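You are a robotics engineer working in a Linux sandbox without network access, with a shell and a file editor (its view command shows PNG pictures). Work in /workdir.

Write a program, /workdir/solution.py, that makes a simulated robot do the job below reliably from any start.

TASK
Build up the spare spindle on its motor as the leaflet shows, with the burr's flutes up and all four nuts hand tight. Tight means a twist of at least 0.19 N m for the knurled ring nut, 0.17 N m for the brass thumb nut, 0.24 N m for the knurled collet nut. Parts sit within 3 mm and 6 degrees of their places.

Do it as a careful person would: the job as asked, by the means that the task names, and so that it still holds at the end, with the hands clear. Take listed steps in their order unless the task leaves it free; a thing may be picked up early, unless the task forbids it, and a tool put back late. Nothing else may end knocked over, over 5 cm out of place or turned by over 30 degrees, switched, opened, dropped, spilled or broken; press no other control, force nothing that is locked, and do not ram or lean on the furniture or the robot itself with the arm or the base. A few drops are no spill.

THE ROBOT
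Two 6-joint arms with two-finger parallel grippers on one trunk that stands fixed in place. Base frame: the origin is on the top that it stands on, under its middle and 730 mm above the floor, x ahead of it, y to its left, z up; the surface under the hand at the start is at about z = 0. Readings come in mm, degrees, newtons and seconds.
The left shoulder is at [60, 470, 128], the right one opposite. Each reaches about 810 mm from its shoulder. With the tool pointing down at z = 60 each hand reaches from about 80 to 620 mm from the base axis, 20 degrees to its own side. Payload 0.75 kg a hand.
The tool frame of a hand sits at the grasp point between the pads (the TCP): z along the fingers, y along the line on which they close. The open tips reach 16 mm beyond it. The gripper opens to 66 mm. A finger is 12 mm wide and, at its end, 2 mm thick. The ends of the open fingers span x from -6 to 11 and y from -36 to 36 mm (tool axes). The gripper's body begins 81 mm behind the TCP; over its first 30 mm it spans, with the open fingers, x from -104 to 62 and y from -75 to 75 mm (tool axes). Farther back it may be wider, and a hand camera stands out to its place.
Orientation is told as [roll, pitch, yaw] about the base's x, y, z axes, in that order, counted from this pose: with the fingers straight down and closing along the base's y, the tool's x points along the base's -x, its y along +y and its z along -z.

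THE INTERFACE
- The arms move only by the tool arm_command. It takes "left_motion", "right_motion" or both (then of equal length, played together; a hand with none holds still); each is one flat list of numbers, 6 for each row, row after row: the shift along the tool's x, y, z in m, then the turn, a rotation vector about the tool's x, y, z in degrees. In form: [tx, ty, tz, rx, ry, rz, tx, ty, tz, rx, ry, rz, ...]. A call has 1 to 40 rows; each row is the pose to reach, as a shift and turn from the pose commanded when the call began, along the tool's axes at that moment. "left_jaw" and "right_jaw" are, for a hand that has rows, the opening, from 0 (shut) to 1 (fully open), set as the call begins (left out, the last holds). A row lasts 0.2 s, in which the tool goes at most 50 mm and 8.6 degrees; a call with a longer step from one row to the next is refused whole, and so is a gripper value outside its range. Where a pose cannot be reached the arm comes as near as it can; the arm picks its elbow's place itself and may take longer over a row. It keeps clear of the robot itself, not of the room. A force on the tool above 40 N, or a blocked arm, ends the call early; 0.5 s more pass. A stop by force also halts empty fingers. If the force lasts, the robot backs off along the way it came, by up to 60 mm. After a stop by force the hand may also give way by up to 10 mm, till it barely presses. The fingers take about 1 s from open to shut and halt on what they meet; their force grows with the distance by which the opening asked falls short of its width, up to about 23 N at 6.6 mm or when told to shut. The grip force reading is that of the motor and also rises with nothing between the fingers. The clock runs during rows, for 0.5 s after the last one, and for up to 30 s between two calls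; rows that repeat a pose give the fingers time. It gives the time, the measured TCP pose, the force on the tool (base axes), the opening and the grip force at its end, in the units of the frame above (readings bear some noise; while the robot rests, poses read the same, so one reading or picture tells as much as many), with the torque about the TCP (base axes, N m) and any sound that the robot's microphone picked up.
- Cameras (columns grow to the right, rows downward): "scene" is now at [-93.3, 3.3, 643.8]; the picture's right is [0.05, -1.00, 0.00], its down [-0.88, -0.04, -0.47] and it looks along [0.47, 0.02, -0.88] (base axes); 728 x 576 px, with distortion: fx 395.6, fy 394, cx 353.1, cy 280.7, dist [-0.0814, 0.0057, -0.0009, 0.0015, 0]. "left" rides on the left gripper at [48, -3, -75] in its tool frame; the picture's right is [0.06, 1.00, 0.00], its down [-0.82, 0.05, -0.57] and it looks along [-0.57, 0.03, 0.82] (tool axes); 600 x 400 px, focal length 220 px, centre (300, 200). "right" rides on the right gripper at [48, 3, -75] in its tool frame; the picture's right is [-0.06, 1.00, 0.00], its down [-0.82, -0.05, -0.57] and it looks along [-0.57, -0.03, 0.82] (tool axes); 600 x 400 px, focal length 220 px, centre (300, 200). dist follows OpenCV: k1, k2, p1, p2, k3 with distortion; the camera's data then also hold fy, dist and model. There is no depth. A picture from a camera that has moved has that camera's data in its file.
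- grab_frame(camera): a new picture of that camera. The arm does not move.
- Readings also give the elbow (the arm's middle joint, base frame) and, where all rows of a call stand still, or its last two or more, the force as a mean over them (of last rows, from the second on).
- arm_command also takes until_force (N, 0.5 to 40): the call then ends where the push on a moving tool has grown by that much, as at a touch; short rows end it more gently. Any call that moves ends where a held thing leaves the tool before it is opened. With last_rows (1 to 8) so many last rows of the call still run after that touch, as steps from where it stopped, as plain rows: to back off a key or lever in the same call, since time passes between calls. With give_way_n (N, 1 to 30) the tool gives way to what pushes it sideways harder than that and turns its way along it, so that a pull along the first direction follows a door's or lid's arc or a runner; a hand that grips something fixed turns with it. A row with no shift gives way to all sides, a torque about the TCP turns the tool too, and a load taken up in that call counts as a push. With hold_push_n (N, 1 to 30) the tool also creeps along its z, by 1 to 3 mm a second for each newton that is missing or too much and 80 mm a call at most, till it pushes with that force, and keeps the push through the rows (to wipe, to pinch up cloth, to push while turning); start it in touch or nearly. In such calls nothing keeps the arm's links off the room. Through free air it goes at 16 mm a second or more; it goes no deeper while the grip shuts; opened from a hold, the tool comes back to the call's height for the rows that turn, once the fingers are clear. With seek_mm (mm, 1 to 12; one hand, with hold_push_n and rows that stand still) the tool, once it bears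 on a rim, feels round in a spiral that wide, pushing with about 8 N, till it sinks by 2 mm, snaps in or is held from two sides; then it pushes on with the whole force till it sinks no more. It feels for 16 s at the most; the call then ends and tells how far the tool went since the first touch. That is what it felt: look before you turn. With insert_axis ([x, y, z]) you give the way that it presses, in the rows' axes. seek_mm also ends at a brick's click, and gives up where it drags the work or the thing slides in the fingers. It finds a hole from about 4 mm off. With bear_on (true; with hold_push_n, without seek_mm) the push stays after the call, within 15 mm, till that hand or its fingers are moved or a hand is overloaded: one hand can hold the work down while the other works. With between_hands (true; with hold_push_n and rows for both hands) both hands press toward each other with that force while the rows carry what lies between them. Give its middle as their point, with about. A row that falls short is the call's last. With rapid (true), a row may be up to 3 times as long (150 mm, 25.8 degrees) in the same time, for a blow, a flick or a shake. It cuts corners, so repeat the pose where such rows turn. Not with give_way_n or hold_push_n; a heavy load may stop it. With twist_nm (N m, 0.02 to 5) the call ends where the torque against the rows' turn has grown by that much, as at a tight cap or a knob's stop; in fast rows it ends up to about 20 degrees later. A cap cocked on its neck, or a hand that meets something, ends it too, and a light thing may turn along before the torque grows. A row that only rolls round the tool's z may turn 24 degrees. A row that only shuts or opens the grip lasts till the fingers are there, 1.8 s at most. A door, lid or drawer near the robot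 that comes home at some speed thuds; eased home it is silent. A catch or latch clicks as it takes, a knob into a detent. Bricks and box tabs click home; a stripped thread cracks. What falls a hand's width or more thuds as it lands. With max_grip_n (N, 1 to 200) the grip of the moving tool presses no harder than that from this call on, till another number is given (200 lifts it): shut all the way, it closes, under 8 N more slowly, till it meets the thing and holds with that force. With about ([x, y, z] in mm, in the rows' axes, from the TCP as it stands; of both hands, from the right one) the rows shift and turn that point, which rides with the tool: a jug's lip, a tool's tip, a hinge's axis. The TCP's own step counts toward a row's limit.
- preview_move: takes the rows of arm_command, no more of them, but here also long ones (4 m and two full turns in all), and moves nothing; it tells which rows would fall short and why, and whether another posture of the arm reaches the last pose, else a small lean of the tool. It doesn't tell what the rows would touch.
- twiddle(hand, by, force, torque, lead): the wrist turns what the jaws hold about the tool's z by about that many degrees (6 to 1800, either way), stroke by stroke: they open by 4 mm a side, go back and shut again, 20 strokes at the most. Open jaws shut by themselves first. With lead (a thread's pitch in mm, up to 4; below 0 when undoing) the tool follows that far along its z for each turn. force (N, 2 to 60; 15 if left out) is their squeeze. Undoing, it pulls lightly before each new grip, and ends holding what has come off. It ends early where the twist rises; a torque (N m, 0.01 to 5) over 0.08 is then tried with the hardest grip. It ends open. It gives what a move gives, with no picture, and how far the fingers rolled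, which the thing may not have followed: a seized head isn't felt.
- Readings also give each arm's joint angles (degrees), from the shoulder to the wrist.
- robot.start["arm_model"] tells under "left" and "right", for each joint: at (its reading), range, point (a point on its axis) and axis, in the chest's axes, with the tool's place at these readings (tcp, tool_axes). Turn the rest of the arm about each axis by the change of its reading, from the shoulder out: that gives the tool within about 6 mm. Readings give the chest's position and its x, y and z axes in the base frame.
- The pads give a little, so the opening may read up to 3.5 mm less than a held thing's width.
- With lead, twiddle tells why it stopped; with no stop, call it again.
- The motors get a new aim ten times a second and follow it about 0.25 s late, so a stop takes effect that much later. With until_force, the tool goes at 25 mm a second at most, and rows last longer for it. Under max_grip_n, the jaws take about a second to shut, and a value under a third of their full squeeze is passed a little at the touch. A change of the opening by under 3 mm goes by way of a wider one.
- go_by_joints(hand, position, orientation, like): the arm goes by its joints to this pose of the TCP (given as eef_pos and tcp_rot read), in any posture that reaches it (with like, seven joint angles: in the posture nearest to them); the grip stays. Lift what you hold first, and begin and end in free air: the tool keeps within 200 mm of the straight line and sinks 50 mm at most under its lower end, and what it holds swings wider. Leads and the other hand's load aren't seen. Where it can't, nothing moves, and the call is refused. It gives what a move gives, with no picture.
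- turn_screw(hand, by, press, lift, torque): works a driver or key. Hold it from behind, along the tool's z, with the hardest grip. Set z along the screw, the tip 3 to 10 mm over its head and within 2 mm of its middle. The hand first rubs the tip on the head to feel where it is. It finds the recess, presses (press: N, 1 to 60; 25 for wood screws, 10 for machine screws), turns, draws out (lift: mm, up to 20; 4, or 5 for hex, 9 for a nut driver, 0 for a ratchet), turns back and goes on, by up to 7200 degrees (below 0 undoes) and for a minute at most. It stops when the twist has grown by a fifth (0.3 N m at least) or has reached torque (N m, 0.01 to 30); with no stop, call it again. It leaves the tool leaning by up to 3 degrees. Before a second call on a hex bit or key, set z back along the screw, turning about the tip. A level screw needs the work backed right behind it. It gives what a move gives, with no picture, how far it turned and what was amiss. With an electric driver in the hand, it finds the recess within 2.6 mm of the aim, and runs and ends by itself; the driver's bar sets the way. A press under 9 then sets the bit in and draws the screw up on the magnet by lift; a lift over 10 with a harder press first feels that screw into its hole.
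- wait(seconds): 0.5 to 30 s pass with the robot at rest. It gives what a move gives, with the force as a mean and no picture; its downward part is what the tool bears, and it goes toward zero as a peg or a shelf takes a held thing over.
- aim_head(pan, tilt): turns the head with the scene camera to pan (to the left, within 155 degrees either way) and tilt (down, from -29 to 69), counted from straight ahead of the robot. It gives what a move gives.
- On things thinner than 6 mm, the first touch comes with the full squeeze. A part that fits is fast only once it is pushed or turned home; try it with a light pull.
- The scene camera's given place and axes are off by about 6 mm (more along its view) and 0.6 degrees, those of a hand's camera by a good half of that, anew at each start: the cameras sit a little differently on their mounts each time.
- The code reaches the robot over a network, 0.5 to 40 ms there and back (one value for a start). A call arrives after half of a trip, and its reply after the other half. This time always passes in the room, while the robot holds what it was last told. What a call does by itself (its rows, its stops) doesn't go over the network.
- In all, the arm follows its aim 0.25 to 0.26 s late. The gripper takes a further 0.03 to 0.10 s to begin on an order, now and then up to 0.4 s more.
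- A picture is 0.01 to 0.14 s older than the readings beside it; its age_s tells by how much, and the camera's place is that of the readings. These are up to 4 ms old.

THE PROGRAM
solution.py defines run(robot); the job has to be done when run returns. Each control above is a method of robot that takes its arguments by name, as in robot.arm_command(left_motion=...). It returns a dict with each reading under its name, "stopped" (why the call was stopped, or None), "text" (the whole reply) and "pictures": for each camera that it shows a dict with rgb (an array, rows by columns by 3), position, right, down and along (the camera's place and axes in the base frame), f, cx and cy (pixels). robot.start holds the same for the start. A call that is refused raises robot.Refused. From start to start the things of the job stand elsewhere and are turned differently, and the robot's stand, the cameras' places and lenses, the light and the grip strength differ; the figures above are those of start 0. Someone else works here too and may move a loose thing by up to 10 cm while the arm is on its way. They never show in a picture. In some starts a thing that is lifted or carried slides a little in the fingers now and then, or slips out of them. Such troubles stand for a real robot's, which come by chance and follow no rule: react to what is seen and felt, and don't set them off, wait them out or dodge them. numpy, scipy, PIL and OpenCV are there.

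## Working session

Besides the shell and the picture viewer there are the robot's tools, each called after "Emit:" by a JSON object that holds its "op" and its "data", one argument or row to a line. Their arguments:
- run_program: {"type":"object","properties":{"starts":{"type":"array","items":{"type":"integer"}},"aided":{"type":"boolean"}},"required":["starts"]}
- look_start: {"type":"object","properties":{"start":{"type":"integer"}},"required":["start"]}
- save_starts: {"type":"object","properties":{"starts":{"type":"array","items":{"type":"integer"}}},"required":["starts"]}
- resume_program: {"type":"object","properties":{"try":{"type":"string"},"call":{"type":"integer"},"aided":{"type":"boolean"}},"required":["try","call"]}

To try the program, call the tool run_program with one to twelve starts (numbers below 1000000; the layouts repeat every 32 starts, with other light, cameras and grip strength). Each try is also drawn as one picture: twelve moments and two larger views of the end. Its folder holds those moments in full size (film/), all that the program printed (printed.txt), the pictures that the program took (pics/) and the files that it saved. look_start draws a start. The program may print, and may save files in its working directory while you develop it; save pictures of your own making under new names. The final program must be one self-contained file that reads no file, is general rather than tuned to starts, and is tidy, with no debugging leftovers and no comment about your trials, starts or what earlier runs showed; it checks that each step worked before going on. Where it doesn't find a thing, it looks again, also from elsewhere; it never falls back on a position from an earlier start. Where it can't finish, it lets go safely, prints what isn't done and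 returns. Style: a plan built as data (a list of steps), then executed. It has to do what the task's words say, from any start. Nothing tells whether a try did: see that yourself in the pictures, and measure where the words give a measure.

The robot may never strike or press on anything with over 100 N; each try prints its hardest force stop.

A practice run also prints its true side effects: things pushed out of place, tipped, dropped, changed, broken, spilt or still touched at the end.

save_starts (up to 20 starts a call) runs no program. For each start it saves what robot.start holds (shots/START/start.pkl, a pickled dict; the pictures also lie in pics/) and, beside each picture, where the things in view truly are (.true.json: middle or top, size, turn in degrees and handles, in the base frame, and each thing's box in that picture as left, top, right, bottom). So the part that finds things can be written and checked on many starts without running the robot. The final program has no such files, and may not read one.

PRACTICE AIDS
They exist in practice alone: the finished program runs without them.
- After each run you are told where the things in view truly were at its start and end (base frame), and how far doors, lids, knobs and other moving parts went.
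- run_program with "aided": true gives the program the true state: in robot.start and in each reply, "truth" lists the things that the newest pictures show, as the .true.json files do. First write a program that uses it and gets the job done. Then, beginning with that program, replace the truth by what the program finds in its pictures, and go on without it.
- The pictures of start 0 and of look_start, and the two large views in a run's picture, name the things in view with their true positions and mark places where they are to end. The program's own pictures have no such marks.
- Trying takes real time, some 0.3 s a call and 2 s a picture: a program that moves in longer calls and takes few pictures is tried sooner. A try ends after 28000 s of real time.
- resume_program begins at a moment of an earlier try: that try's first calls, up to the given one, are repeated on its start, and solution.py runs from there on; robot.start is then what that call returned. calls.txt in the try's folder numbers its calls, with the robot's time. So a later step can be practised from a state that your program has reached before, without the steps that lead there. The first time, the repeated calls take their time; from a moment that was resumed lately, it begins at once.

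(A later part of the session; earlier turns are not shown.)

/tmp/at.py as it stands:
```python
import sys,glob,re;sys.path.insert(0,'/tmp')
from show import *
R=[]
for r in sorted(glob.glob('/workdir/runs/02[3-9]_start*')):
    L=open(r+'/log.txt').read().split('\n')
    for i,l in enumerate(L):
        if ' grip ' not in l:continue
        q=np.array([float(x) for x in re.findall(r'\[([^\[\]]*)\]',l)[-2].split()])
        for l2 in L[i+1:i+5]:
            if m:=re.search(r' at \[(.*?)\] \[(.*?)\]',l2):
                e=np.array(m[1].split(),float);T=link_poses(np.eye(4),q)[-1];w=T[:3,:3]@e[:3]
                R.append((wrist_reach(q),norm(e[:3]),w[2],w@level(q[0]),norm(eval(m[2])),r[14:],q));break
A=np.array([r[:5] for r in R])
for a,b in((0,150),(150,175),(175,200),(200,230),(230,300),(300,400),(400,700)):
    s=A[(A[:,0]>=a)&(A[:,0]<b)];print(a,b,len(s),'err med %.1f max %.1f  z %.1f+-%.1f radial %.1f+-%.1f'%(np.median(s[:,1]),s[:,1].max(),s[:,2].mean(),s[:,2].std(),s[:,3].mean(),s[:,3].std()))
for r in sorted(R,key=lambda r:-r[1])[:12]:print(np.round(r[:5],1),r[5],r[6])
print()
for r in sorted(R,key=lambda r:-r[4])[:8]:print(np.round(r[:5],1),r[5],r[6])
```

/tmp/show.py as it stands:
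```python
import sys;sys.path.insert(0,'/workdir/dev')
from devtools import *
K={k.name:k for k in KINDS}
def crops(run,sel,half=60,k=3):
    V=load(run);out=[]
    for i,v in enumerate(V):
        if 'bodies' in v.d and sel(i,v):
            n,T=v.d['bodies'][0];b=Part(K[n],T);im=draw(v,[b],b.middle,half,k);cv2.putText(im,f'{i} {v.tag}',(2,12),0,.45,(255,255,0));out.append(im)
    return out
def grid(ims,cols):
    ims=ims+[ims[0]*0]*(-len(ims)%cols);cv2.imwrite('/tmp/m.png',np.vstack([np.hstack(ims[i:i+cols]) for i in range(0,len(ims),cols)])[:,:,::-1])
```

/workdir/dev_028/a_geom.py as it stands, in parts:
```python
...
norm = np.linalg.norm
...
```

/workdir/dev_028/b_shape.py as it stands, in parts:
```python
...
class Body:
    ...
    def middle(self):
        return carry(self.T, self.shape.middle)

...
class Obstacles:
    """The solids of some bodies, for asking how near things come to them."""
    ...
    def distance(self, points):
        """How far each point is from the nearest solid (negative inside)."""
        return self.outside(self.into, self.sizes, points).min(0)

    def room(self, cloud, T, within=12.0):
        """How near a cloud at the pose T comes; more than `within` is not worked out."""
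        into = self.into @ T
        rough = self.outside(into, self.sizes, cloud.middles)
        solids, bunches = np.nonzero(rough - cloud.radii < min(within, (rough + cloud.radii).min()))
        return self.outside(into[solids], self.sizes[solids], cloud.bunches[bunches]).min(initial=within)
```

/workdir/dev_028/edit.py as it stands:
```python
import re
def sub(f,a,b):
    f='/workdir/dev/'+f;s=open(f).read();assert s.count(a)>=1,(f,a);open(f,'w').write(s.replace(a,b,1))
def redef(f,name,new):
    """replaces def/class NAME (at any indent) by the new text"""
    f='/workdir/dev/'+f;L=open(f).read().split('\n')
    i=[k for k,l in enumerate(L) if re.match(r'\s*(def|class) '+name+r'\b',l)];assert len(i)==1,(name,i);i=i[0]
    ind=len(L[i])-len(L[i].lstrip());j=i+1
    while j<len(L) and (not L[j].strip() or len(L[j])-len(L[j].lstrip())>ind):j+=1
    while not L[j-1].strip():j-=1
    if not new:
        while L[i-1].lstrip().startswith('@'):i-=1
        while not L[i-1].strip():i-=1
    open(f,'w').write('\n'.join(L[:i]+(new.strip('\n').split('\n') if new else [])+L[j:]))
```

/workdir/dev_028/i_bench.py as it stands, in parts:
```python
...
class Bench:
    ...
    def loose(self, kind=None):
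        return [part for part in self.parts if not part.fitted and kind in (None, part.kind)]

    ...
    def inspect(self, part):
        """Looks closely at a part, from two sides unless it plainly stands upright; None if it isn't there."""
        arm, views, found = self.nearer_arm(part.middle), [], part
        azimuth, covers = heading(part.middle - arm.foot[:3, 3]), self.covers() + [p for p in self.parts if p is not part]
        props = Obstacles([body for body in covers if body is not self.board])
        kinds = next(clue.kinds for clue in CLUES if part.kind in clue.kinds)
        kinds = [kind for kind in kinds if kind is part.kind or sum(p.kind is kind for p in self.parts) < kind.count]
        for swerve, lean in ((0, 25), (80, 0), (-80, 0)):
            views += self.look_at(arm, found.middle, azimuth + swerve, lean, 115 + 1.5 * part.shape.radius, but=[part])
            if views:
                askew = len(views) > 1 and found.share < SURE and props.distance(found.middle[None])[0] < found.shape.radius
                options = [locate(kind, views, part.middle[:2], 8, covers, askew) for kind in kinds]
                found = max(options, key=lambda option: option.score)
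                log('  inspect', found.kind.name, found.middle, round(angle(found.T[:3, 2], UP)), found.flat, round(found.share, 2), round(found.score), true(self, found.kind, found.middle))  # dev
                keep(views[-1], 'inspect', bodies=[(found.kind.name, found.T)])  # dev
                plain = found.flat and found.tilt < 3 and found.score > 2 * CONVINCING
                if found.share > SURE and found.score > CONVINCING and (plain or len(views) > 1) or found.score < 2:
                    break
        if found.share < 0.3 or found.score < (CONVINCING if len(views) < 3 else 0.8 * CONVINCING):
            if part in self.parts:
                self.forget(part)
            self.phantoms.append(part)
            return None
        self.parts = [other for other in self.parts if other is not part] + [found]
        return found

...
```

```bash
cd /workdir; cat dev/g_find.py; cat dev/k_main.py; cat dev/findtest2.py
```

```text
from f_plan import *

# ---------------------------------------------------------------- finding things


def head_view(robot, gaze):
    robot.aim_head(pan=gaze[0], tilt=gaze[1])
    picture = robot.grab_frame(camera="scene")["pictures"]["scene"]
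    return View(picture, camera_of(picture))


def find_motor(view):
    """The motor's pose in the base frame, from a head picture placed in that frame; None if it isn't seen."""
    r, g, b = np.moveaxis(view.soft, 2, 0)
    blue = cv2.morphologyEx(((b > 1.35 * r + 4) & (b > 1.12 * g)).astype(np.uint8), cv2.MORPH_CLOSE, np.ones((9, 9)))
    _, _, stats, middles = cv2.connectedComponentsWithStats(blue)
    best = None
    for k in 1 + np.argsort(-stats[1:, cv2.CC_STAT_AREA])[:3]:
        body = Body(RIG, shift(*view.on_level(middles[k], 20)[:2]) @ shift(25))
        for size, swing_ in ((60, 12), (12, 3), (4, 1)):
            steps = np.array([(x, y, 0, 0, 0, a) for x in np.linspace(-size, size, 21)
                              for y in np.linspace(-size, size, 21) for a in np.linspace(-swing_, swing_, 9)])
            body.T = nudged(body.T, steps[edge_scores(body, [view], steps, spacing=6).argmax()])
        found = fit(body, [view], spread_of(8, 8, 8, 0.7, 0.7, 2), reaches=(5, 4, 3, 2, 1.5))
        if best is None or found.share * found.count > best.share * best.count:
            best = found
    return best.T if best and best.share > 0.3 else None


def find_leaflet(view):
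    """The pose of the leaflet's foot, behind the board, from the rim of its white sheet; None if it isn't seen."""
    points, out = SHEET.solids[0].outline(0, 0, 25)
    white, at = view.soft.min(2), np.array([190.0, 0.0, 0.0])
    for half, step, width in (((60, 420, 6), (6, 6, 2), 6), ((6, 6, 2), (1, 1, 0.25), 3)):
        tries = at + np.array(list(itertools.product(*(np.arange(-h, h + 0.1, s) for h, s in zip(half, step)))))
        poses = np.array([pose(rz(a), (x, y, 0)) @ SHEET_LEAN for x, y, a in tries])
        inner, outer = (view.read(white, view.project(np.einsum("mij,nj->mni", poses[:, :3, :3], points + side * out)
                                                      + poses[:, None, :3, 3])) for side in (-width, width))
        scores = np.clip((inner - outer) / 25, -0.5, 1).mean(1)
        at = tries[scores.argmax()]
    return pose(rz(at[2]), (*at[:2], 0)) @ shift(-2.5) if scores.max() > 0.45 else None


def downhill(xy, radius):
    """The way down if there is a step in the ground within the radius, else None."""
    ways = level(np.arange(0, 360, 15))[:, :2]
    heights = ground(xy + ways * radius)
    return heading((heights.mean() - heights) @ ways) if np.ptp(heights) else None


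def tipped(azimuth, tilt):
    return turn(level(azimuth + 90) * tilt)


def stances(kind, slope, askew):
    """The ways a part may rest, as (rotation, whether it rests flat): also down a slope, or askew on some other thing."""
    ends = (0,) if kind.either_way or kind in (SHIELD, BURR) else (0, 180)
    spins = [rz(a) for a in ((0,) if kind.round else range(0, 180, 12))]
    found = [(ry(end) @ spin, True) for end in ends for spin in spins]
    if kind is not SHIELD:
        found += [(tipped(a, kind.lying) @ rz(a + roll), True) for a in range(0, 180 if kind.either_way else 360, 15)
                  for roll in ((0,) if kind.round else (-15, 0, 15))]
    if askew or slope is not None:
        tilts = {SHIELD: (12,) if askew else (8,), HOUSING: (15,)}.get(kind, (15, 30, 48, 68))
        ways = (0,) if not kind.round else (0, -30, 30, 180, 150, 210) if kind.width < 20 else (0, -30, 30)
        found += [(tipped(azimuth, tilt) @ ry(end) @ spin, False) for tilt in tilts for end in ends for spin in spins
                  for azimuth in (range(0, 360, 36) if askew else np.add(ways, slope))]
    return found


def resting_spread(part, shift_=3.0, turn_=6.0):
    """How far a part may be from where it is thought to rest; one that rests flat keeps its height and tilt."""
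    tilt = 1.5 if 0.03 < abs(part.T[2, 2]) < 0.5 else 0.4
    spread = spread_of(shift_, shift_, 0.3, tilt, tilt, turn_) if part.flat else spread_of(*[shift_] * 3, *[turn_] * 3)
    return spread_about(spread, inv(part.T) @ pose(p=part.middle)) + spread_of(0, 0, 0, 0, 0, turn_)


def evidence(part, views, covers, steps=np.zeros((1, 6))):
    """How much the pictures speak for a part, at each of some nudges."""
    return edge_scores(part, views, steps, covers, 3.0, 0.2)


def standing_out(part, view):
    """By how much more its colour fills the part's outline than the band round it."""
    hull = carry(part.T, np.concatenate([solid.hull for solid in part.shape.solids]))
    band = 1 + round(4 * view.f / norm(view.eye - part.middle))
    inside, around = (view.outline(hull, grow) & view.open > 0 for grow in (0, band))
    inside, around = (tints(view)[part.kind.colour][area].sum() / (area.sum() + 20) for area in (inside, around & ~inside))
    return max(0.0, inside - 2 * around)


def refined(part, views, covers, shift_=3.0, turn_=6.0):
    """The part laid on the edges of the pictures, and scored by those that it meets and misses, and by its colour."""
    spread, start = resting_spread(part, shift_, turn_), part.T
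    for size in (1.0, 0.1):
        steps = scatter(spread * size, 500)
        start = nudged(start, steps[edge_scores(Body(part.shape, start), views, steps, covers, 3.0).argmax()])
    found = fit(part, views, 2 * spread, covers, (3, 2, 1.5, 1.5), start)
    part.T, part.share = found.T, found.share
    colours = [standing_out(part, view) for view in views if view.shows(part.middle[None], covers)[0]]
    part.score = found.count * (found.share - 0.35 + 0.04 * part.flat) + 10 * len(colours) * min(colours, default=0)
    return part


def locate(kind, views, xy, radius, covers, askew=False, floor=0.0):
    """The likeliest pose of a part of this kind near xy; the views come with the best one first."""
    span = np.arange(-radius, radius + 0.1, max(1.5, radius / 8))
    grid = np.array([(x, y, z) for x in span for y in span for z in (0, -4, 4)])
    slope, rough = None if floor else downhill(xy, kind.shape.radius + 5), []
    for R, flat in stances(kind, slope, askew):
        part = Part(kind, rested(kind.shape, R, xy, floor))
        ways = grid[::3] if flat else grid
        if flat:
            ways = np.c_[ways[:, :2], ground(xy + ways[:, :2], floor) - carry(part.T, kind.shape.skin(4)[0])[:, 2].min()]
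        scores = evidence(part, views[:3], (), np.c_[ways @ R, np.zeros_like(ways)])
        rough.append((scores.max(), shift(*ways[scores.argmax()]) @ part.T, flat))
    rough.sort(key=lambda entry: -entry[0])
    chosen = [(shift(*BURR_HOLE, MAT), False)] if kind is BURR and norm(np.subtract(xy, BURR_HOLE)) < radius + 15 else []
    for _, T, flat in rough:
        if all(angle(T[:3, 2], S[:3, 2]) > 25 or not kind.round and angle(T[:3, 0], S[:3, 0]) > 15 for S, _ in chosen):
            if len(chosen) < (6 if flat and abs(T[2, 2]) > 0.99 else 4):
                chosen.append((T, flat))
    near = np.array(list(itertools.product(*np.linspace(kind.shape.low - 8, kind.shape.high + 8, 4).T)))
    near = carry(chosen[0][0], near)
    covers = [body for body in covers if any(view.shows(near, [body]).sum() < view.shows(near).sum() for view in views)]
    best = max((refined(Part(kind, T, flat), views, covers) for T, flat in chosen), key=lambda part: part.score)
    if best.flat and best.share < SURE and (askew or slope is not None):
        best = max(best, refined(Part(kind, best.T, False), views, covers), key=lambda part: part.score)
    propped = askew or np.ptp(ground(carry(best.T, kind.shape.skin(4)[0])[:, :2], floor))
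    if not best.flat and not propped and abs(best.tilt - 90) < 35:
        lying = rested(kind.shape, tipped(heading(best.T[:3, 2]), kind.lying), best.middle[:2], floor)
        best.T, best.flat = refined(Part(kind, lying), views, covers).T, True
    return best


def perches(bodies):
    """Points on the level tops of these bodies where a part that was dropped may stay."""
    obstacles, found = Obstacles(bodies), []
    for body in bodies:
        points, normals = body.shape.skin(6)
        points = carry(body.T, points[normals[:, 2] > 0.9])
        for point in points[(points[:, 2] > FLANGE - 1) & (obstacles.distance(points + 5 * UP) > 4.5)]:
            if all(norm((point - other) * (1, 1, 5)) > 15 for other in found):
                found.append(point)
    return found


CELL = 3.0
FIELD = np.stack(np.meshgrid(np.arange(-321, 340, CELL), np.arange(-522, 520, CELL), indexing="ij"), -1)
PLACES = np.dstack([FIELD, ground(FIELD.reshape(-1, 2)).reshape(FIELD.shape[:2])])


@dataclass
class Clue:
    """What gives parts of some kinds away: a patch of a colour and size, at one of some heights above the ground."""
    kinds: tuple
    colour: str
    radius: float
    heights: tuple = (5, 20)


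# In this order the parts are looked for.
CLUES = (Clue((BEARING,), "red", 20), Clue((RING_NUT,), "blue", 18), Clue((DUST_RING,), "orange", 17),
         Clue((BURR,), "purple", 5), Clue((SPACER, THUMB_NUT), "brass", 15), Clue((SHIELD,), "black", 38),
         Clue((HOUSING,), "odd", 30, (20, 76)), Clue((COLLET_NUT, COLLET, DOWEL), "odd", 8),
         Clue((DOWEL,), "upright", 0))
SURE = 0.62               # a share of its edges that leaves little doubt about a part


@functools.lru_cache(24)
def tints(view):
    """Masks of the colours that the parts have; the green mat serves to judge them."""
    soft, mat = view.soft, PLACES[::4, ::4][PLACES[::4, ::4, 2] == MAT]
    mat = mat[view.shows(mat + UP, [Body(RIG, np.eye(4))])]
    green = np.median(view.read(soft, view.project(mat)), 0) if len(mat) > 40 else (130, 150, 135)
    r, g, b = np.moveaxis(np.log(soft / np.float32(green) + 0.03), 2, 0)
    red, blue, light = r - g, b - g, (r + g + b) / 3
    steel = (red > 0.045) & (red < 0.19) & (blue > 0.01) & (blue < 0.17)
    edgy = cv2.morphologyEx((norm(view.grain, axis=2) > 0.3).astype(np.uint8), cv2.MORPH_CLOSE, np.ones((5, 5))) > 0
    return {"blue": (red < -0.12) & (blue > 0.3), "orange": (red > 0.42) & (blue < -0.2) & (blue > -1.15 * red),
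            "brass": (blue < -0.38) & (blue < -1.3 * red), "red": (red > 0.38) & (np.abs(blue) < 0.14),
            "purple": (red > 0.25) & (blue > 0.2), "black": steel & (light < -0.3), "steel": steel & (light > -0.45),
            "odd": steel & (soft.max(2) < 245) | edgy}


def bare(view, bodies):
    """A mask of where the picture should show nothing but the table, the mat and unknown things."""
    free = view.open & view.outline(np.r_[PLACES[::13, ::15], PLACES[::13, ::15] + 30 * UP].reshape(-1, 3))
    for body, solid in ((body, solid) for body in bodies for solid in body.shape.solids):
        if solid is not BOARD:
            free &= 1 - view.outline(carry(body.T, solid.hull), 4)
    rims = view.project(np.concatenate([BOARD.outline(BOARD.r, z, 1.0)[0] for z in (0, MAT / 2, MAT)]))
    u, v = rims[(rims > 0).all(1) & (rims < view.size - 1).all(1)].round().astype(int).T
    lines = np.zeros_like(free)
    lines[v, u] = 1
    return free & (1 - cv2.dilate(lines, np.ones((7, 7))))


def spots(views, bodies, clue, count):
    """The places where most views agree on an unknown patch that suits the clue, the clearest first."""
    tally, seen = np.zeros((2, len(clue.heights), *FIELD.shape[:2]))
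    for view in views:
        free, near = bare(view, bodies), np.minimum(view.f / norm(PLACES - view.eye, axis=2), 1.0)
        for k, height in enumerate(clue.heights):
            uv = view.project(PLACES + height * UP)
            seen[k] += near * view.read(free, uv)
            tally[k] += near * view.read(free & tints(view)[clue.colour], uv)
    disc = cv2.getStructuringElement(cv2.MORPH_ELLIPSE, (2 * round(clue.radius / CELL) + 1,) * 2).astype(float)
    votes = cv2.filter2D((tally / (seen + 0.2)).max(0), -1, disc / disc.sum(), borderType=cv2.BORDER_CONSTANT)
    found = []
    while len(found) < count and votes.max() > (0.25 if clue.colour == "odd" else 0.04):
        found.append(FIELD.reshape(-1, 2)[votes.argmax()])
        votes[norm(FIELD - found[-1], axis=2) < clue.radius + 16] = 0
    return found


def nearest_views(views, xy, covers, count=4, floor=0.0):
    """The views that show a place best."""
    points = np.r_[xy, ground(np.array([xy]), floor)] + np.array([(9, 0, 8), (-9, 0, 8), (0, 9, 8), (0, -9, 8), (0, 0, 20)])
    merits = [view.shows(points, covers).mean() * view.f / norm(view.eye - points[-1]) for view in views]
    return [views[k] for k in np.argsort(merits)[::-1][:count] if merits[k] > 0.3 * max(merits)]


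def comb(kind, views, bodies, count):
    """The places where the edges of the pictures best suit a slim part that stands upright."""
    offsets = np.array(list(itertools.product(np.arange(-12, 12, 1.5), repeat=2)))
    obstacles, found = Obstacles(bodies), []
    for block in FIELD[8::16, 8::16].reshape(-1, 2):
        near = nearest_views(views, block, bodies[:1], 5)
        for xy in block + list(itertools.product((-12, 12), repeat=2)) if near else ():
            feet = np.c_[xy + offsets, ground(xy + offsets)]
            feet = feet[obstacles.distance(feet + 8 * UP) > kind.width / 2]
            if len(feet):
                scores = evidence(Part(kind, shift(*xy, MAT)), near, (), np.c_[feet - (*xy, MAT), 0 * feet])
                found.append((scores.max(), feet[scores.argmax(), :2]))
    chosen = []
    for score, xy in sorted(found, key=lambda entry: -entry[0]):
        if score > 0 and len(chosen) < count and all(norm(xy - other) > 12 for other in chosen):
            chosen.append(xy)
    return chosen


def suspects(views, bodies, clue, count, vain):
    """Places that are worth trying by this clue, other than those that were tried in vain."""
    count += 3 if clue.colour in ("odd", "upright") else 1
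    if clue.colour == "upright":
        places = comb(*clue.kinds, views, bodies, count + len(vain))
    else:
        places = spots(views, bodies, clue, count + len(vain))
    places = [xy for xy in places if all(norm(xy - other) > 12 for other in vain)]
    return [np.array(BURR_HOLE, float)] * (BURR in clue.kinds) + places[:count]


def search(views, covers, known, phantoms=()):
    """The parts of the kit that these pictures show, besides the known ones; and places that need a closer look."""
    parts, unclear = list(known), []
    for clue in CLUES:
        lacking = {kind: kind.count - sum(part.kind is kind for part in parts) for kind in clue.kinds}
        count, options, radius = sum(lacking.values()), [], 7 + clue.radius / 2
        vain = [part.middle[:2] for part in phantoms if part.kind in lacking]
        for xy in suspects(views, covers + parts, clue, count, vain) if count else ():
            sure = [part for part in options if part.share > SURE]
            if len(sure) >= count and len(lacking) == 1:
                break
            if not any(norm(part.middle[:2] - xy) < part.shape.radius + 6 for part in sure):
                if near := nearest_views(views, xy, covers):
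                    options += [locate(kind, near, xy, radius, covers + parts) for kind in lacking if lacking[kind]]
        for part in sorted(options, key=lambda part: -part.score):
            if lacking[part.kind] and not any(part.meets(other) for other in parts) and all(
                    norm(part.middle[:2] - xy) > 12 for xy in vain):
                if part.share > 0.42 and part.score > 18:
                    lacking[part.kind] -= 1
                    parts.append(part)
                elif part.score > 0:
                    unclear.append(part)
    return parts[len(known):], sorted(unclear, key=lambda part: -part.score)
from j_work import *

# ---------------------------------------------------------------- the job

ON_SHAFT = (SHAFT_TOP, SHAFT_STEP)
EITHER_END = range(0, 360, 180)
THUMB_THREAD = Thread(pitch=1.0, home=180, twist=0.17, clear=6.5, slack=2.8, at_once=True)

PLAN = [
    Step(DOWEL, Place(DOWEL_HOLES[0], 82, (FLANGE,))),
    Step(DOWEL, Place(DOWEL_HOLES[1], 82, (FLANGE,))),
    Step(SHIELD, Place((0, 0), FLANGE, (SHAFT_TOP, STUD_TOP, SHAFT_STEP, 112), turns=EITHER_END)),
    Step(BEARING, Place((0, 0), 116, ON_SHAFT)),
    Step(SPACER, Place((0, 0), 128, ON_SHAFT)),
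    Step(BEARING, Place((0, 0), 144, ON_SHAFT)),
    Step(RING_NUT, Place((0, 0), 161, ON_SHAFT), Thread(pitch=1.5, home=156, twist=0.19, clear=4.5, slack=2.2)),
    Step(HOUSING, Place((0, 0), 104, (SHAFT_TOP, 156, 148, 128, 116), guide=30, wiggle=5, turns=EITHER_END)),
    Step(THUMB_NUT, Place(STUDS[0], 186, (STUD_TOP,)), THUMB_THREAD, snug=True),
    Step(THUMB_NUT, Place(STUDS[1], 186, (STUD_TOP,)), THUMB_THREAD),
    Step(THUMB_NUT, Place(STUDS[0], 186, (STUD_TOP,)), THUMB_THREAD),
    Step(DUST_RING, Place((0, 0), 180, (SHAFT_TOP,))),
    Step(COLLET, Place((0, 0), 201.8, (SHAFT_TOP,))),
    Step(BURR, Place((0, 0), 200.8, (228.5,))),
    Step(COLLET_NUT, Place((0, 0), 212.5, (263, 243, SHAFT_TOP), guide=20),
         Thread(pitch=1.5, home=207.7, twist=0.24, clear=7, slack=3.5)),
]


def run(robot):
    fitter, to_do = None, list(PLAN)
    try:
        fitter = Fitter(robot)
        fitter.take_stock()
        while to_do:
            fitter.carry_out(to_do[0])
            del to_do[0]
    except Exception as trouble:
        log(__import__('traceback').format_exc())  # dev
        print(f"Stopped: {trouble}.")
    if fitter:
        fitter.stand_clear()
    if to_do:
        print("Not done: " + ", ".join(dict.fromkeys(step.kind.name for step in to_do)) + ".")
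    else:
        print("The spindle is built up.")
import sys,os;sys.path.insert(0,os.environ.get('SRC','/workdir/dev'));os.chdir('/tmp')
from devtools import *
from truth import things
K={k.name:k for k in KINDS}
def survey_views(run):
    V=[]
    with open(f'/workdir/runs/{run}/views.pkl','rb') as f:
        while len(V)<14:
            d=pickle.load(f)
            if d['tag'] not in('head','survey'):break
            v=View(dict(rgb=cv2.imdecode(d['rgb'],1),f=d['f'],cx=d['centre'][0]+.5,cy=d['centre'][1]+.5),d['camera']);v.open=cv2.imdecode(d['open'],0);v.tag=d['tag'];V.append(v)
    return V
for r in sys.argv[1:]:
    V=survey_views(r);T,m=things(int(r.split('start')[1])%32);L=find_leaflet([v for v in V if v.tag=='head'][-1])
    B=[Body(MOTOR,np.eye(4)),Body(KIT_BOARD,np.eye(4))]+fixtures(shift(-m[0],-m[1]))[1:]+[Body(SHEET,L@SHEET_LEAN),Body(SHEET_FOOT,L)]
    for v in V:v.discount([Body(BOLT_HEADS,np.eye(4))],B[:1])
    t=time.time();P,U=search(V,B,[]);out=f'{r} {time.time()-t:.0f}s {len(P)} minscore {min(p.score for p in P):.0f}'
    for t in T:
        if t['name'] not in K:continue
        k=K[t['name']];C=[p for p in P if p.kind is k and norm((p.middle-t['p'])[:2])<15]
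        if not C:out+=f" | MISSED {k.name[-8:]} {t['p'].round()} {t['tilt']} unclear#{[i for i,u in enumerate([u for u in U if u.kind is k]) if norm((u.middle-t['p'])[:2])<15]}";continue
        p=C[0];P.remove(p);tilt=angle(p.T[:3,2],UP);tt=t['tilt']
        if k.either_way:tilt,tt=min(tilt,180-tilt),min(tt,180-tt)
        if abs(tilt-tt)>15 or norm((p.middle-t['p'])[:2])>5:out+=f" | off {k.name[-8:]} {tt}->{tilt:.0f} {(p.middle-t['p']).round()}"
    for p in P:out+=f' | FALSE {p.kind.name[-8:]} {p.middle.round()} {p.tilt:.0f} {p.share:.2f} {p.score:.0f}'
    print(out,flush=True)
```

```bash
cd /workdir; cat dev/e_parts.py; sed -n 1,224p dev/b_shape.py | grep -n "def \|class " ; cd dev; export OPENBLAS_NUM_THREADS=1; timeout 500 python findtest2.py 028_start245
```

```text
from d_arm import *

# ---------------------------------------------------------------- the kit

MAT, FLANGE, SHAFT_STEP, SHAFT_TOP, STUD_TOP = 12.0, 94.1, 164.5, 216.5, 190.5
STUDS, DOWEL_HOLES = ((0, 49), (0, -49)), ((28, 28), (-28, -28))
BURR_HOLE = (95, -290)

BOARD = Solid(0, MAT, 1, (128, 338), (15.2, 0), rims=(False, True))
RACK = Solid(MAT, 24.2, 3, (17.2, 97), (95, -209.7), rims=(False, True), holes_below=(),
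             holes=((95, -130, 4.1), (95, -180, 4.1), (95, -235, 7.5), (*BURR_HOLE, 4.1)))
PLATE = Solid(MAT, 20.2, 2, (56.9, 66.8), rims=(False, True))
KIT_BOARD = Shape(BOARD, RACK, Solid(MAT, 12.3, 0.2, (7, 75), (-103.8, 0), rims=(False, True)))
MOTOR = Shape(
    PLATE,
    Solid(20, 78.5, 5, (30, 35), rims=(False, False)),
    Solid(78.5, FLANGE, 5.5, (32.5, 54.5), holes=tuple((*at, 4.7) for at in DOWEL_HOLES), holes_below=()),
    Solid(FLANGE, SHAFT_STEP, 12.3),
    Solid(SHAFT_STEP, SHAFT_TOP, 10.7, holes=((0, 0, 8.5),), holes_below=(), rims=(False, True)),
    *(Solid(FLANGE, STUD_TOP, 2.7, at=at) for at in STUDS))
BOLT_HEADS = Shape(*(Solid(20.2, 23, 5.5, at=at, lines=((23, 2.5),)) for at in itertools.product((-47.3, 47.3), (-57, 57))))
RIG = Shape(*KIT_BOARD.solids, *MOTOR.solids)

SHEET = Shape(Solid(-3, 0, 0.2, (148.5, 210), (148.5, 0), rims=(False, True)))
SHEET_FOOT = Shape(Solid(0, 6, 1, (96, 210), (96, 0)))
SHEET_LEAN = pose(ry(-60.3), (0, 0, 6))


def ring(height, outer, inner, **more):
    return Solid(0, height, outer, holes=((0, 0, inner),), bevel=1.15, **more)


@dataclass(eq=False)
class Kind:
    """A sort of part. Its frame is at the middle of its foot, with z along its axis."""
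    name: str
    count: int
    colour: str
    shape: Shape
    width: float                  # where it is pinched
    heights: tuple                # at which it may be pinched, the best one first
    either_way: bool = False      # it is the same upside down
    round: bool = True            # else it is the same after half a turn
    lying: float = 90.0           # its tilt when it lies on its side


DOWEL = Kind("steel dowel", 2, "steel", Shape(Solid(0, 29.8, 3.8, bevel=0.9)), 8, (24, 21, 15), either_way=True)
SHIELD = Kind("end shield", 1, "black", Shape(
    Solid(0, 10.2, 5, (33, 54.8), holes=tuple((*at, 4.3) for at in STUDS) + tuple((*at, 5) for at in DOWEL_HOLES),
          holes_below=()),
    Solid(10.2, 22, 23, holes=((0, 0, 13.5),), holes_below=())), 46, (17,), round=False)
BEARING = Kind("ball bearing", 2, "red", Shape(ring(12, 23.4, 12.7, lines=((12, 15.8), (12, 19.9), (0, 15.8), (0, 19.9)))),
               47, (7,), either_way=True)
SPACER = Kind("brass spacer", 1, "brass", Shape(ring(15.75, 16.95, 13)), 34, (9,), either_way=True)
RING_NUT = Kind("knurled ring nut", 1, "blue", Shape(ring(10.8, 19.6, 12.9)), 40, (6.5,), either_way=True)
HOUSING = Kind("nose housing", 1, "steel", Shape(
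    Solid(0, 76, 29, holes=((0, 0, 11.8),), holes_below=((0, 0, 24.4),), bevel=0.5),
    *(Solid(66.3, 76, 2, (9, 15), (0, side * 43), holes=((0, side * 49, 4.9),), holes_below=((0, side * 49, 3.8),))
      for side in (1, -1))), 58, (64, 48, 38, 30), round=False)
THUMB_NUT = Kind("brass thumb nut", 2, "brass", Shape(
    Solid(0, 4, 6.8, holes_below=((0, 0, 3.4),)),
    Solid(4, 14.7, 10.6, holes=((0, 0, 3.4),), holes_below=(), bevel=0.7)), 22, (10,))
DUST_RING = Kind("dust ring", 1, "orange", Shape(ring(9.75, 18.85, 11.2)), 38, (6,), either_way=True)
COLLET = Kind("spring collet", 1, "steel", Shape(
    Solid(0, 19, 6.2, r_top=8.5, holes_below=((0, 0, 4.5),), rims=(True, False)),
    Solid(19, 27, 8.5, r_top=7.95, holes=((0, 0, 3.2),), holes_below=(), rims=(False, True))), 17, (23, 15), lying=84)
BURR = Kind("gold trimming burr", 1, "purple", Shape(
    Solid(0, 35.5, 2.75), Solid(35.5, 41.1, 4.25), Solid(41.1, 61.9, 3.95, rims=(False, True))), 8, (52,), lying=88)
COLLET_NUT = Kind("knurled collet nut", 1, "black", Shape(
    Solid(0, 20, 15.65, holes_below=((0, 0, 11),)),
    Solid(20, 24, 14.7, r_top=14.15, holes=((0, 0, 5.5),), holes_below=(), rims=(False, True))), 32, (13,))
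KINDS = (SHIELD, HOUSING, BEARING, RING_NUT, DUST_RING, BURR, SPACER, THUMB_NUT, COLLET_NUT, COLLET, DOWEL)


class Part(Body):
    """A part of the kit, where it is thought to be."""

    def __init__(self, kind, T, flat=True):
        super().__init__(kind.shape, T)
        self.kind, self.flat = kind, flat
        self.score, self.share, self.fitted = 0.0, 0.0, False

    @property
    def tilt(self):
        tilt = angle(self.T[:3, 2], UP)
        return min(tilt, 180 - tilt) if self.kind.either_way else tilt

    def meets(self, other):
        """Whether the two would take up the same room."""
        return Obstacles([other]).room(self.shape.cloud, self.T) < -3


def ground(xy, floor=0.0):
    """The height of what a loose part would rest on, unless a floor lies above that."""
    heights = np.zeros(len(xy))
    for solid in (BOARD, RACK, PLATE):
        heights[(np.abs(xy - solid.at) < np.add(solid.core, solid.r)).all(1)] = solid.z1
    return np.maximum(heights, floor)


def rested(shape, R, xy, floor=0.0):
    """The pose of a shape turned by R and let down with its middle over xy."""
    T = pose(R, np.r_[xy, 0] - R @ shape.middle)
    points = carry(T, shape.skin(4)[0])
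    return shift(z=(ground(points[:, :2], floor) - points[:, 2]).max()) @ T


def fixtures(stand):
    """What the arms must keep off besides the kit: the table, the walls and the robot's own mast and feet."""
    room = Shape(Solid(-40, 0, 1, (900, 1200)),
                 Solid(0, 1200, 1, (900, 50), (0, 640)), Solid(0, 1200, 1, (50, 1200), (430, 0)))
    mast = Shape(Solid(0, 25, 58, at=(8, 0)), Solid(0, 700, 32))
    foot = ((15, 108, (0, 0), 0), (110, 80, (0, 0), 0), (190, 70, (0, 0), 0), (58, 12, (55, 40), 130))
    feet = Shape(*(Solid(0, top, r, core, (x - back, y)) for x, y, _ in SHOULDERS.values() for top, r, core, back in foot))
    return [Body(room, np.eye(4)), Body(mast, stand), Body(feet, stand)]
10:def round_about(core, radius, step):
25:class Solid:
39:    def __post_init__(self):
43:    def outline(self, r, z, step):
48:    def edges(self, eye, step):
77:    def hull(self):
83:    def hides(self, points, eye, skin=0.2):
107:    def skin(self, step):
123:class Shape:
126:    def __init__(self, *solids):
134:    def skin(self, step):
138:    def cloud(self):
141:    def hides(self, points, eye):
144:    def edges(self, eye, step):
153:class Body:
159:    def middle(self):
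162:    def hides(self, points, eye):
171:class Group:
174:    def __init__(self, *bodies):
177:    def edges(self, eye, step):
187:class Cloud:
190:    def __init__(self, points, size=16):
200:class Obstacles:
203:    def __init__(self, bodies):
209:    def outside(into, sizes, points):
215:    def distance(self, points):
219:    def room(self, cloud, T, within=12.0):
028_start245 12s 14 minscore 25 | MISSED el dowel [  97. -367.   15.] 0 unclear#[] | FALSE el dowel [194.  23.  15.] 0 0.81 50
```

```bash
cd /workdir/dev; export OPENBLAS_NUM_THREADS=1; sed -n 185,224p b_shape.py; python - <<'E'
from edit import sub
sub('e_parts.py','''        return Obstacles([other]).room(self.shape.cloud, self.T) < -3
''','''        obstacle = Obstacles([other])
        return obstacle.distance(self.middle[None])[0] < -0.5 or obstacle.room(self.shape.cloud, self.T) < -3
''')
sub('i_bench.py','''        self.parts = [other for other in self.parts if other is not part] + [found]
''','''        same = [part] + [other for other in self.loose(found.kind) if norm(other.middle - found.middle) < 7]
        self.parts = [other for other in self.parts if other not in same] + [found]
''')
E
grep -n "meets" *.py | grep -v "^why\|^find"; timeout 500 python findtest2.py 028_start245 028_start226 028_start244 028_start284 028_start253 028_start265 028_start240 028_start270 028_start279 028_start255
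```

```text
class Cloud:
    """Points in small bunches, so that those far from anything are passed over at once."""

    def __init__(self, points, size=16):
        bunches = [points]
        while len(bunches[0]) > size:
            bunches = [half for bunch in bunches
                       for half in np.array_split(bunch[np.argsort(bunch[:, np.ptp(bunch, axis=0).argmax()])], 2)]
        self.bunches = np.array([bunch[np.arange(size) % len(bunch)] for bunch in bunches])
        self.middles = self.bunches.mean(1)
        self.radii = norm(self.bunches - self.middles[:, None], axis=2).max(1)


class Obstacles:
    """The solids of some bodies, for asking how near things come to them."""

    def __init__(self, bodies):
        pairs = [(body, solid) for body in bodies for solid in body.shape.solids]
        self.into = np.array([inv(body.T @ shift(*s.at, (s.z0 + s.z1) / 2))[:3] for body, s in pairs])
        self.sizes = np.array([(*s.core, (s.z1 - s.z0) / 2, max(s.r, s.r_top)) for _, s in pairs])

    @staticmethod
    def outside(into, sizes, points):
        within = into[:, :, :3] @ np.swapaxes(points, -1, -2) + into[:, :, 3:]
        x, y, z = np.moveaxis(np.abs(within) - sizes[:, :3, None], 1, 0)
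        side = np.sqrt(np.maximum(x, 0) ** 2 + np.maximum(y, 0) ** 2) + np.minimum(np.maximum(x, y), 0) - sizes[:, 3:]
        return np.sqrt(np.maximum(side, 0) ** 2 + np.maximum(z, 0) ** 2) + np.minimum(np.maximum(side, z), 0)

    def distance(self, points):
        """How far each point is from the nearest solid (negative inside)."""
        return self.outside(self.into, self.sizes, points).min(0)

    def room(self, cloud, T, within=12.0):
        """How near a cloud at the pose T comes; more than `within` is not worked out."""
        into = self.into @ T
        rough = self.outside(into, self.sizes, cloud.middles)
        solids, bunches = np.nonzero(rough - cloud.radii < min(within, (rough + cloud.radii).min()))
        return self.outside(into[solids], self.sizes[solids], cloud.bunches[bunches]).min(initial=within)
e_parts.py:88:    def meets(self, other):
g_find.py:93:    """The part laid on the edges of the pictures, and scored by those that it meets and misses, and by its colour."""
g_find.py:269:            if lacking[part.kind] and not any(part.meets(other) for other in parts) and all(
i_bench.py:198:                if len(self.loose(kind)) < count and not any(guess.meets(part) for part in self.parts):
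i_bench.py:235:                   and not any(map(part.meets, built))]
028_start245 10s 14 minscore 25
028_start226 11s 14 minscore 19
028_start244 12s 13 minscore 32 | MISSED el dowel [ -24. -338.   27.] 0 unclear#[0]
028_start284 8s 14 minscore 39
028_start253 10s 14 minscore 37
028_start265 6s 14 minscore 36 | off humb nut 90->167 [ 0. -1.  1.]
028_start240 8s 14 minscore 35
028_start270 8s 14 minscore 28
028_start279 14s 13 minscore 36 | MISSED el dowel [-105.   69.   27.] 0 unclear#[0]
028_start255 12s 14 minscore 37 | off humb nut 45->13 [ 1. -1. -5.]
```

```bash
cd /workdir; for S in 226 244 284 253 265 240 270 279 255; do echo "#### $S"; /tmp/L 028 $S | awk '/^==/{h=$0} /TROUBLE|peck|MOTOR|NO VIEW|^ #|Traceback/{if(h){print h;h=""}print} /^END/{print}' | cut -c1-120; done
```

```text
#### 226
END cpu 108 (1207.5, 839)
#### 244
== gold trimming burr (1210.5, 796)
 peck 233.0
 peck 231.7
 peck 235.6
 peck 234.1
 TROUBLE the gold trimming burr does not go into its place (1266.2, 852)
END cpu 183 (1452.2, 978)
#### 284
END cpu 140 (1325.3, 863)
#### 253
== ball bearing (234.3, 136)
 TROUBLE the ball bearing is not where it was (246.5, 140)
END cpu 135 (1235.5, 839)
#### 265
== end shield (176.0, 92)
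 TROUBLE the end shield is not where it was (191.3, 98)
== brass spacer (306.6, 192)
 # 202 arm_command stopped in row 1 (left hand): the held thing left the tool
 TROUBLE the brass spacer slipped from the fingers (326.3, 203)
== spring collet (1075.3, 731)
 peck 218.9
END cpu 111 (1308.2, 891)
#### 240
== nose housing (564.3, 383)
 TROUBLE the nose housing is not where it was (573.9, 387)
END cpu 142 (1385.3, 973)
#### 270
== end shield (228.0, 115)
 peck 191.4
 peck 189.0
== brass thumb nut (819.8, 561)
 TROUBLE the brass thumb nut is not where it was (826.9, 564)
END cpu 145 (1242.8, 870)
#### 279
== knurled ring nut (460.5, 288)
 TROUBLE the knurled ring nut is not where it was (468.8, 291)
END cpu 164 (1312.6, 871)
#### 255
== brass thumb nut (578.7, 401)
 TROUBLE the brass thumb nut is not where it was (585.1, 403)
END cpu 112 (1268.6, 874)
```

```bash
cd /workdir; /tmp/L 028 244 | awk '/^== gold/{f=1} /^== knurled collet/{f=0} f' | cut -c1-140 | head -90; python /tmp/at.py 2>&1 | tail -20
```

```text
== gold trimming burr (1210.5, 796)
 inspect gold trimming burr [ 94.88 -290.04 42.56] 1 False 0.93 35 TRUE [ 95. -290. 43.] tilt 0 yaw -90.0
 inspect gold trimming burr [ 94.97 -289.98 42.35] 1 False 0.89 63 TRUE [ 95. -290. 43.] tilt 0 yaw -90.0
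 grip gold trimming burr right 1.8 lean 30 [28. 0. 55.23] to [0 0] 1 [ 43. 1. 125. -36. 36. 66.] [65. 19. 64. 2. 68. -8.]
 close 0.94 [-0.22 0.42 0.23 0.79 0.17 -0.03] 0.83 TRUE [ 95. -290. 43.] tilt 0 yaw -90.0
 at [ 0.23 -0.17 0.85 -0.05 0.01 0.19] [3.6, 2.7, -2.4]
 shut 7.1 [ 0.41 -0.17 0.75 -0. 0.01 -0.07]
 fits ([-0.2, -0.2, -0.2, -0.2, 0.3, 0.1], 0.83) ([-0.1, -0.3, -0.3, -0.4, 0.0, 0.1], 0.84) 0.94
 held foot [ 1.72 -0.83 242.19] mid [ 2.2 -0.38 273.13] 1.2 TRUE [ 2. 0. 273.] tilt 2 yaw -19.0
 down 3.3 [0.83 0.05] 231.2 [4.8, 8.6, 4.2] 0.8
 down 2.9 [0.84 0.09] 228.3 [3.9, 9.6, 5.7] 0.8
 down 0.1 [0.88 0.21] 228.2 [3.8, 8.2, 5.9] 0.5
 down -0.0 [1.18 0.81] 228.3 [3.7, 7.8, 8.1] 0.4
 fits ([0.0, -0.2, 0.0, -0.2, -0.6, 0.1], 0.85) ([0.0, -0.2, 0.0, -0.2, -0.6, 0.1], 0.85) 0.95
 held foot [ 0.74 1.12 228.17] mid [ 0.96 0.71 259.12] 0.8 TRUE [ 1. 1. 259.] tilt 3 yaw -19.0
 peck 233.0
 down 1.9 [1.87 0.22] 231.0 [4.4, 8.1, 4.1] 0.7
 down 2.7 [1.16 0.71] 228.4 [2.7, 7.1, 2.9] 0.6
 down 0.2 [1. 0.93] 228.2 [4.7, 8.3, 6.2] 0.8
 down 0.1 [1.1 0.81] 228.1 [2.9, 8.9, 6.5] 1.1
 fits ([0.0, -0.1, -0.0, -0.0, -0.3, -0.0], 0.85) ([0.0, -0.1, -0.0, -0.0, -0.3, -0.0], 0.85) 0.97
 held foot [ 0.55 0.61 228.17] mid [ 0.1 0.06 259.11] 1.3 TRUE [ 0. 0. 259.] tilt 3 yaw -19.0
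 peck 231.7
 down 0.2 [-0.81 1.77] 231.6 [2.7, 6.2, 4.0] 0.4
 down 3.0 [-0.42 2.44] 228.6 [3.4, 9.7, 5.6] 0.6
 down 0.0 [-0.23 2.31] 228.6 [3.0, 7.7, 5.3] 0.6
 down -0.0 [-0.16 2.61] 228.6 [3.0, 8.6, 5.5] 0.7
 fits ([0.0, 0.0, -0.0, 0.1, -0.2, -0.1], 0.83) ([0.0, 0.0, -0.0, 0.1, -0.2, -0.1], 0.83) 0.96
 held foot [ -0.67 2.48 228.25] mid [ -0.71 2.05 259.2 ] 0.8 TRUE [ -1. 2. 259.] tilt 3 yaw -19.0
 peck 235.6
 down 2.6 [0.61 2.17] 233.0 [3.2, 7.8, 2.9] 0.6
 down 4.7 [0.75 2.42] 228.3 [4.0, 9.9, 4.0] 0.4
 down -0.0 [0.88 2.72] 228.3 [4.0, 8.4, 6.3] 0.5
 down 0.1 [0.95 2.5 ] 228.2 [4.4, 8.8, 7.3] 0.6
 fits ([0.0, 0.0, -0.0, 0.0, -0.2, -0.0], 0.84) ([0.0, 0.0, -0.0, 0.0, -0.2, -0.0], 0.84) 0.97
 held foot [ 0.5 2.41 228.18] mid [ 0.56 1.99 259.13] 0.8 TRUE [ 1. 2. 259.] tilt 2 yaw -19.0
 peck 234.1
 down -0.1 [-0.21 1.55] 234.2 [4.2, 7.4, 4.4] 0.5
 down 5.8 [0.03 2.01] 228.4 [2.9, 8.5, 4.0] 0.4
 down 0.1 [-0.07 1.83] 228.4 [4.7, 10.1, 5.7] 0.6
 down -0.1 [0.07 1.81] 228.5 [4.1, 8.8, 7.3] 0.9
 TROUBLE the gold trimming burr does not go into its place (1266.2, 852)
 fits ([0.0, -0.0, -0.2, 0.0, 0.0, -0.0], 0.84) ([0.1, 0.0, -0.4, 0.0, -0.6, -0.0], 0.85) 0.88
 held foot [-183.63 58.84 11.54] mid [-183.5 59.14 42.49] 0.6 TRUE [-184. 59. 43.] tilt 1 yaw 14.0
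 down 4.1 [-0.98 -1.11] 7.9 [0.4, -2.1, 0.1] 0.3
 down 2.3 [ 0.21 -0.06] 5.6 [-0.1, 1.1, 1.5] 0.3
 down 3.7 [ 0.17 -0.64] 1.9 [-0.3, -1.0, 2.3] 0.4
 down 2.2 [0.25 0.38] -0.3 [-0.6, 0.3, 4.1] 0.3
 down 0.1 [0.28 1.09] -0.4 [-0.3, -0.6, 3.8] 0.0
 sits 0.34 0.38 [ -0.34 -0.34 228.54] 1.2
 TRUE [-183. 62. 31.] tilt 0 yaw 14.0 (1290.7, 867)
 inspect gold trimming burr [-182.91 61.62 30.87] 0 True 0.78 42 TRUE [-183. 62. 31.] tilt 0 yaw 14.0
 inspect gold trimming burr [-183. 62.34 30.9 ] 0 True 0.77 78 TRUE [-183. 62. 31.] tilt 0 yaw 14.0
 grip gold trimming burr left 0.7 lean 20 [19.79 0. 59.06] to [0 0] 1 [-84. 2. 124. 0. 33. 10.] [-64. 14. 67. 2. 78. 7.]
 close 0.77 [-0.25 -0.31 -0.08 -0.22 0.01 0.02] 0.86 TRUE [-183. 62. 31.] tilt 0 yaw 14.0
 at [ 0.45 0.57 -0.07 -0.11 0.05 0.03] [-0.3, -2.2, -3.9]
 shut 7.3 [ 0.07 0.07 -0.48 -0.03 -0.07 0.22]
 fits ([-0.3, -0.0, -0.0, 0.2, -1.3, -0.1], 0.82) ([-1.0, -0.1, 1.1, 0.1, -0.6, -0.1], 0.81) 0.86
 held foot [ 0.48 3.57 246.95] mid [ 0.33 4.17 277.89] 1.2 TRUE [ 0. 4. 278.] tilt 0 yaw 35.0
 down -0.0 [ 0.08 -2.02] 234.3 [0.3, -0.6, 0.4] 0.5
 down 7.6 [-0.65 -0.53] 226.6 [4.2, -7.7, 4.2] 1.3
 down 4.4 [ 0.78 -0.2 ] 222.2 [3.3, -8.1, 4.3] 1.5
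 down 14.8 [-0.08 -0.95] 207.4 [4.4, -8.4, 4.1] 0.3
 down 4.4 [ 0.41 -0.85] 203.0 [4.1, -8.8, 3.2] 0.4
 down 1.7 [ 0.22 -0.84] 201.3 [4.3, -8.8, 5.6] 0.4
 down 0.0 [ 0.22 -0.84] 201.3 [3.5, -7.0, 4.8] 0.4
 sits 0.6 0.6 [ -0.04 -0.01 200.74] 0.2
 TRUE [ 0. 1. 233.] tilt 0 yaw 34.0 (1325.7, 893)
[577.8   5.   -4.4  -2.    2.5] 025_start181 [-73.  54.  38.   3.  78.   3.]
[197.    4.5  -2.1  -3.2  23.7] 027_start213 [-63.  -5. 152. 108.  20.  75.]
[555.8   3.9  -3.8  -0.6   8.9] 027_start221 [-59.  47.  53.  -3.  78. -15.]
[561.8   3.9  -3.7  -1.   14.6] 023_start74 [-47.  50.  52.  -3.  59.  -4.]
[560.7   3.8  -3.6  -0.8  13.6] 024_start157 [-81.  50.  53.   2.  46. -10.]
[436.6   3.7  -2.6  -2.6   4. ] 025_start191 [-57.  24.  96.  -1.  62. -25.]
[574.6   3.7  -3.6  -0.5  16.2] 026_start216 [-72.  53.  42.  -3.  72.  -4.]
[553.8   3.7   2.4   2.6   9.8] 023_start96 [-59.  47.  55.   0.  68.  -1.]
[560.3   3.5  -3.3  -1.    3.3] 026_start208 [84. 49. 52.  2. 80. -3.]
[164.3   3.4  -2.2  -0.9   1.2] 024_start144 [-21. -21. 155.  -1.  43.  -6.]
[569.1   3.4  -3.1  -0.4  13.4] 027_start238 [-73.  53.  49.  -0.  49.   6.]

[225.1  10.1   2.1   5.   37. ] 024_start155 [-103.   -6.  145.    2.   60.    4.]
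[197.    4.5  -2.1  -3.2  23.7] 027_start213 [-63.  -5. 152. 108.  20.  75.]
[277.7   2.    1.4   1.5  16.7] 025_start184 [ -22.   -1.  133.    5.   47. -126.]
[574.6   3.7  -3.6  -0.5  16.2] 026_start216 [-72.  53.  42.  -3.  72.  -4.]
[561.8   3.9  -3.7  -1.   14.6] 023_start74 [-47.  50.  52.  -3.  59.  -4.]
[567.7   1.6  -1.    1.2  13.9] 028_start265 [ 88.  54.  51.  16.  35. -27.]
[568.5   1.5   0.7   0.6  13.8] 026_start201 [ 88.  55.  51.  16.  35. -26.]
[560.7   3.8  -3.6  -0.8  13.6] 024_start157 [-81.  50.  53.   2.  46. -10.]
```

```bash
cd /workdir; cat dev/build.py; python dev/build.py final; python /tmp/lint.py | head -8; rm -rf dev_029; cp -r dev dev_029; wc solution.py; head -40 solution.py; grep -n "open(\|pickle\|truth\|log(\|keep(\|# dev\|import " solution.py; grep -n -i "trial\|start [0-9]\|run [0-9]\|layout\|debug\|todo\|earlier" solution.py
```

```text
"""build.py dev|final [steps] -> /workdir/solution.py"""
import sys,re,os
os.chdir('/workdir/dev')
F='a_geom b_shape c_view d_arm e_parts f_plan g_find h_grip i_bench j_work k_main'.split()
def text(dev):
    out=[]
    for f in F:
        L=[l for l in open(f+'.py').read().split('\n') if not re.match(r'from [a-k]_\w+ import \*',l) and (dev or not l.endswith('# dev'))]
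        out.append('\n'.join(L).strip('\n'))
    return re.sub(r'\n{4,}','\n\n\n','\n\n\n'.join(out))+'\n'
if sys.argv[1]=='final':
    open('/workdir/solution.py','w').write(text(False))
else:
    d=open('devtools.py').read();d=d[:d.index('def seed(b)')]
    d='\n'.join(l for l in d.split('\n') if not l.startswith(('from k_main','import a_geom','sys.path.insert')))
    extra=open(sys.argv[2]).read() if len(sys.argv)>2 else ''
    open('/workdir/solution.py','w').write(text(True)+d+open('runner.txt').read()+extra)
unused def __post_init__
unused local edges step
unused local edges eye
attrs never read set()
2377 lines; longest 125 ; >125: 0
['        light = np.log(cv2.GaussianBlur(self.soft, (0, 0), 0.7) + 25)', '        light = np.log(soft + 25)', '        step = 1.2 ** round(math.log(max(spacing * norm(eye - body.shape.middle) / self.f, 1.0), 1.2))', '    r, g, b = np.moveaxis(np.log(soft / np.float32(green) + 0.03), 2, 0)']
  2376  15145 117573 solution.py
"""Builds up the spare spindle on its motor, step by step as the leaflet shows.

Every part is known by its shape. It is found in the pictures, fitted edge by edge,
picked up, measured again in the fingers and led to its place by eye and by feel.
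Lengths are in mm and angles in degrees; a pose is a 4 x 4 matrix.
"""
import contextlib
import functools
import itertools
import math
from dataclasses import dataclass, field, replace

import cv2
import numpy as np
from scipy.spatial.transform import Rotation

# ---------------------------------------------------------------- poses

UP = np.array([0.0, 0.0, 1.0])
DOWN = np.diag([-1.0, 1.0, -1.0])
HANDS = ("left", "right")
norm = np.linalg.norm


def turn(vector):
    return cv2.Rodrigues(np.radians(np.asarray(vector, float)))[0]


def rx(angle):
    return turn((angle, 0, 0))


def ry(angle):
    return turn((0, angle, 0))


def rz(angle):
    return turn((0, 0, angle))


7:import contextlib
8:import functools
9:import itertools
10:import math
11:from dataclasses import dataclass, field, replace
13:import cv2
14:import numpy as np
15:from scipy.spatial.transform import Rotation
404:        light = np.log(cv2.GaussianBlur(self.soft, (0, 0), 0.7) + 25)
416:        light = np.log(soft + 25)
422:        step = 1.2 ** round(math.log(max(spacing * norm(eye - body.shape.middle) / self.f, 1.0), 1.2))
1333:    r, g, b = np.moveaxis(np.log(soft / np.float32(green) + 0.03), 2, 0)
```

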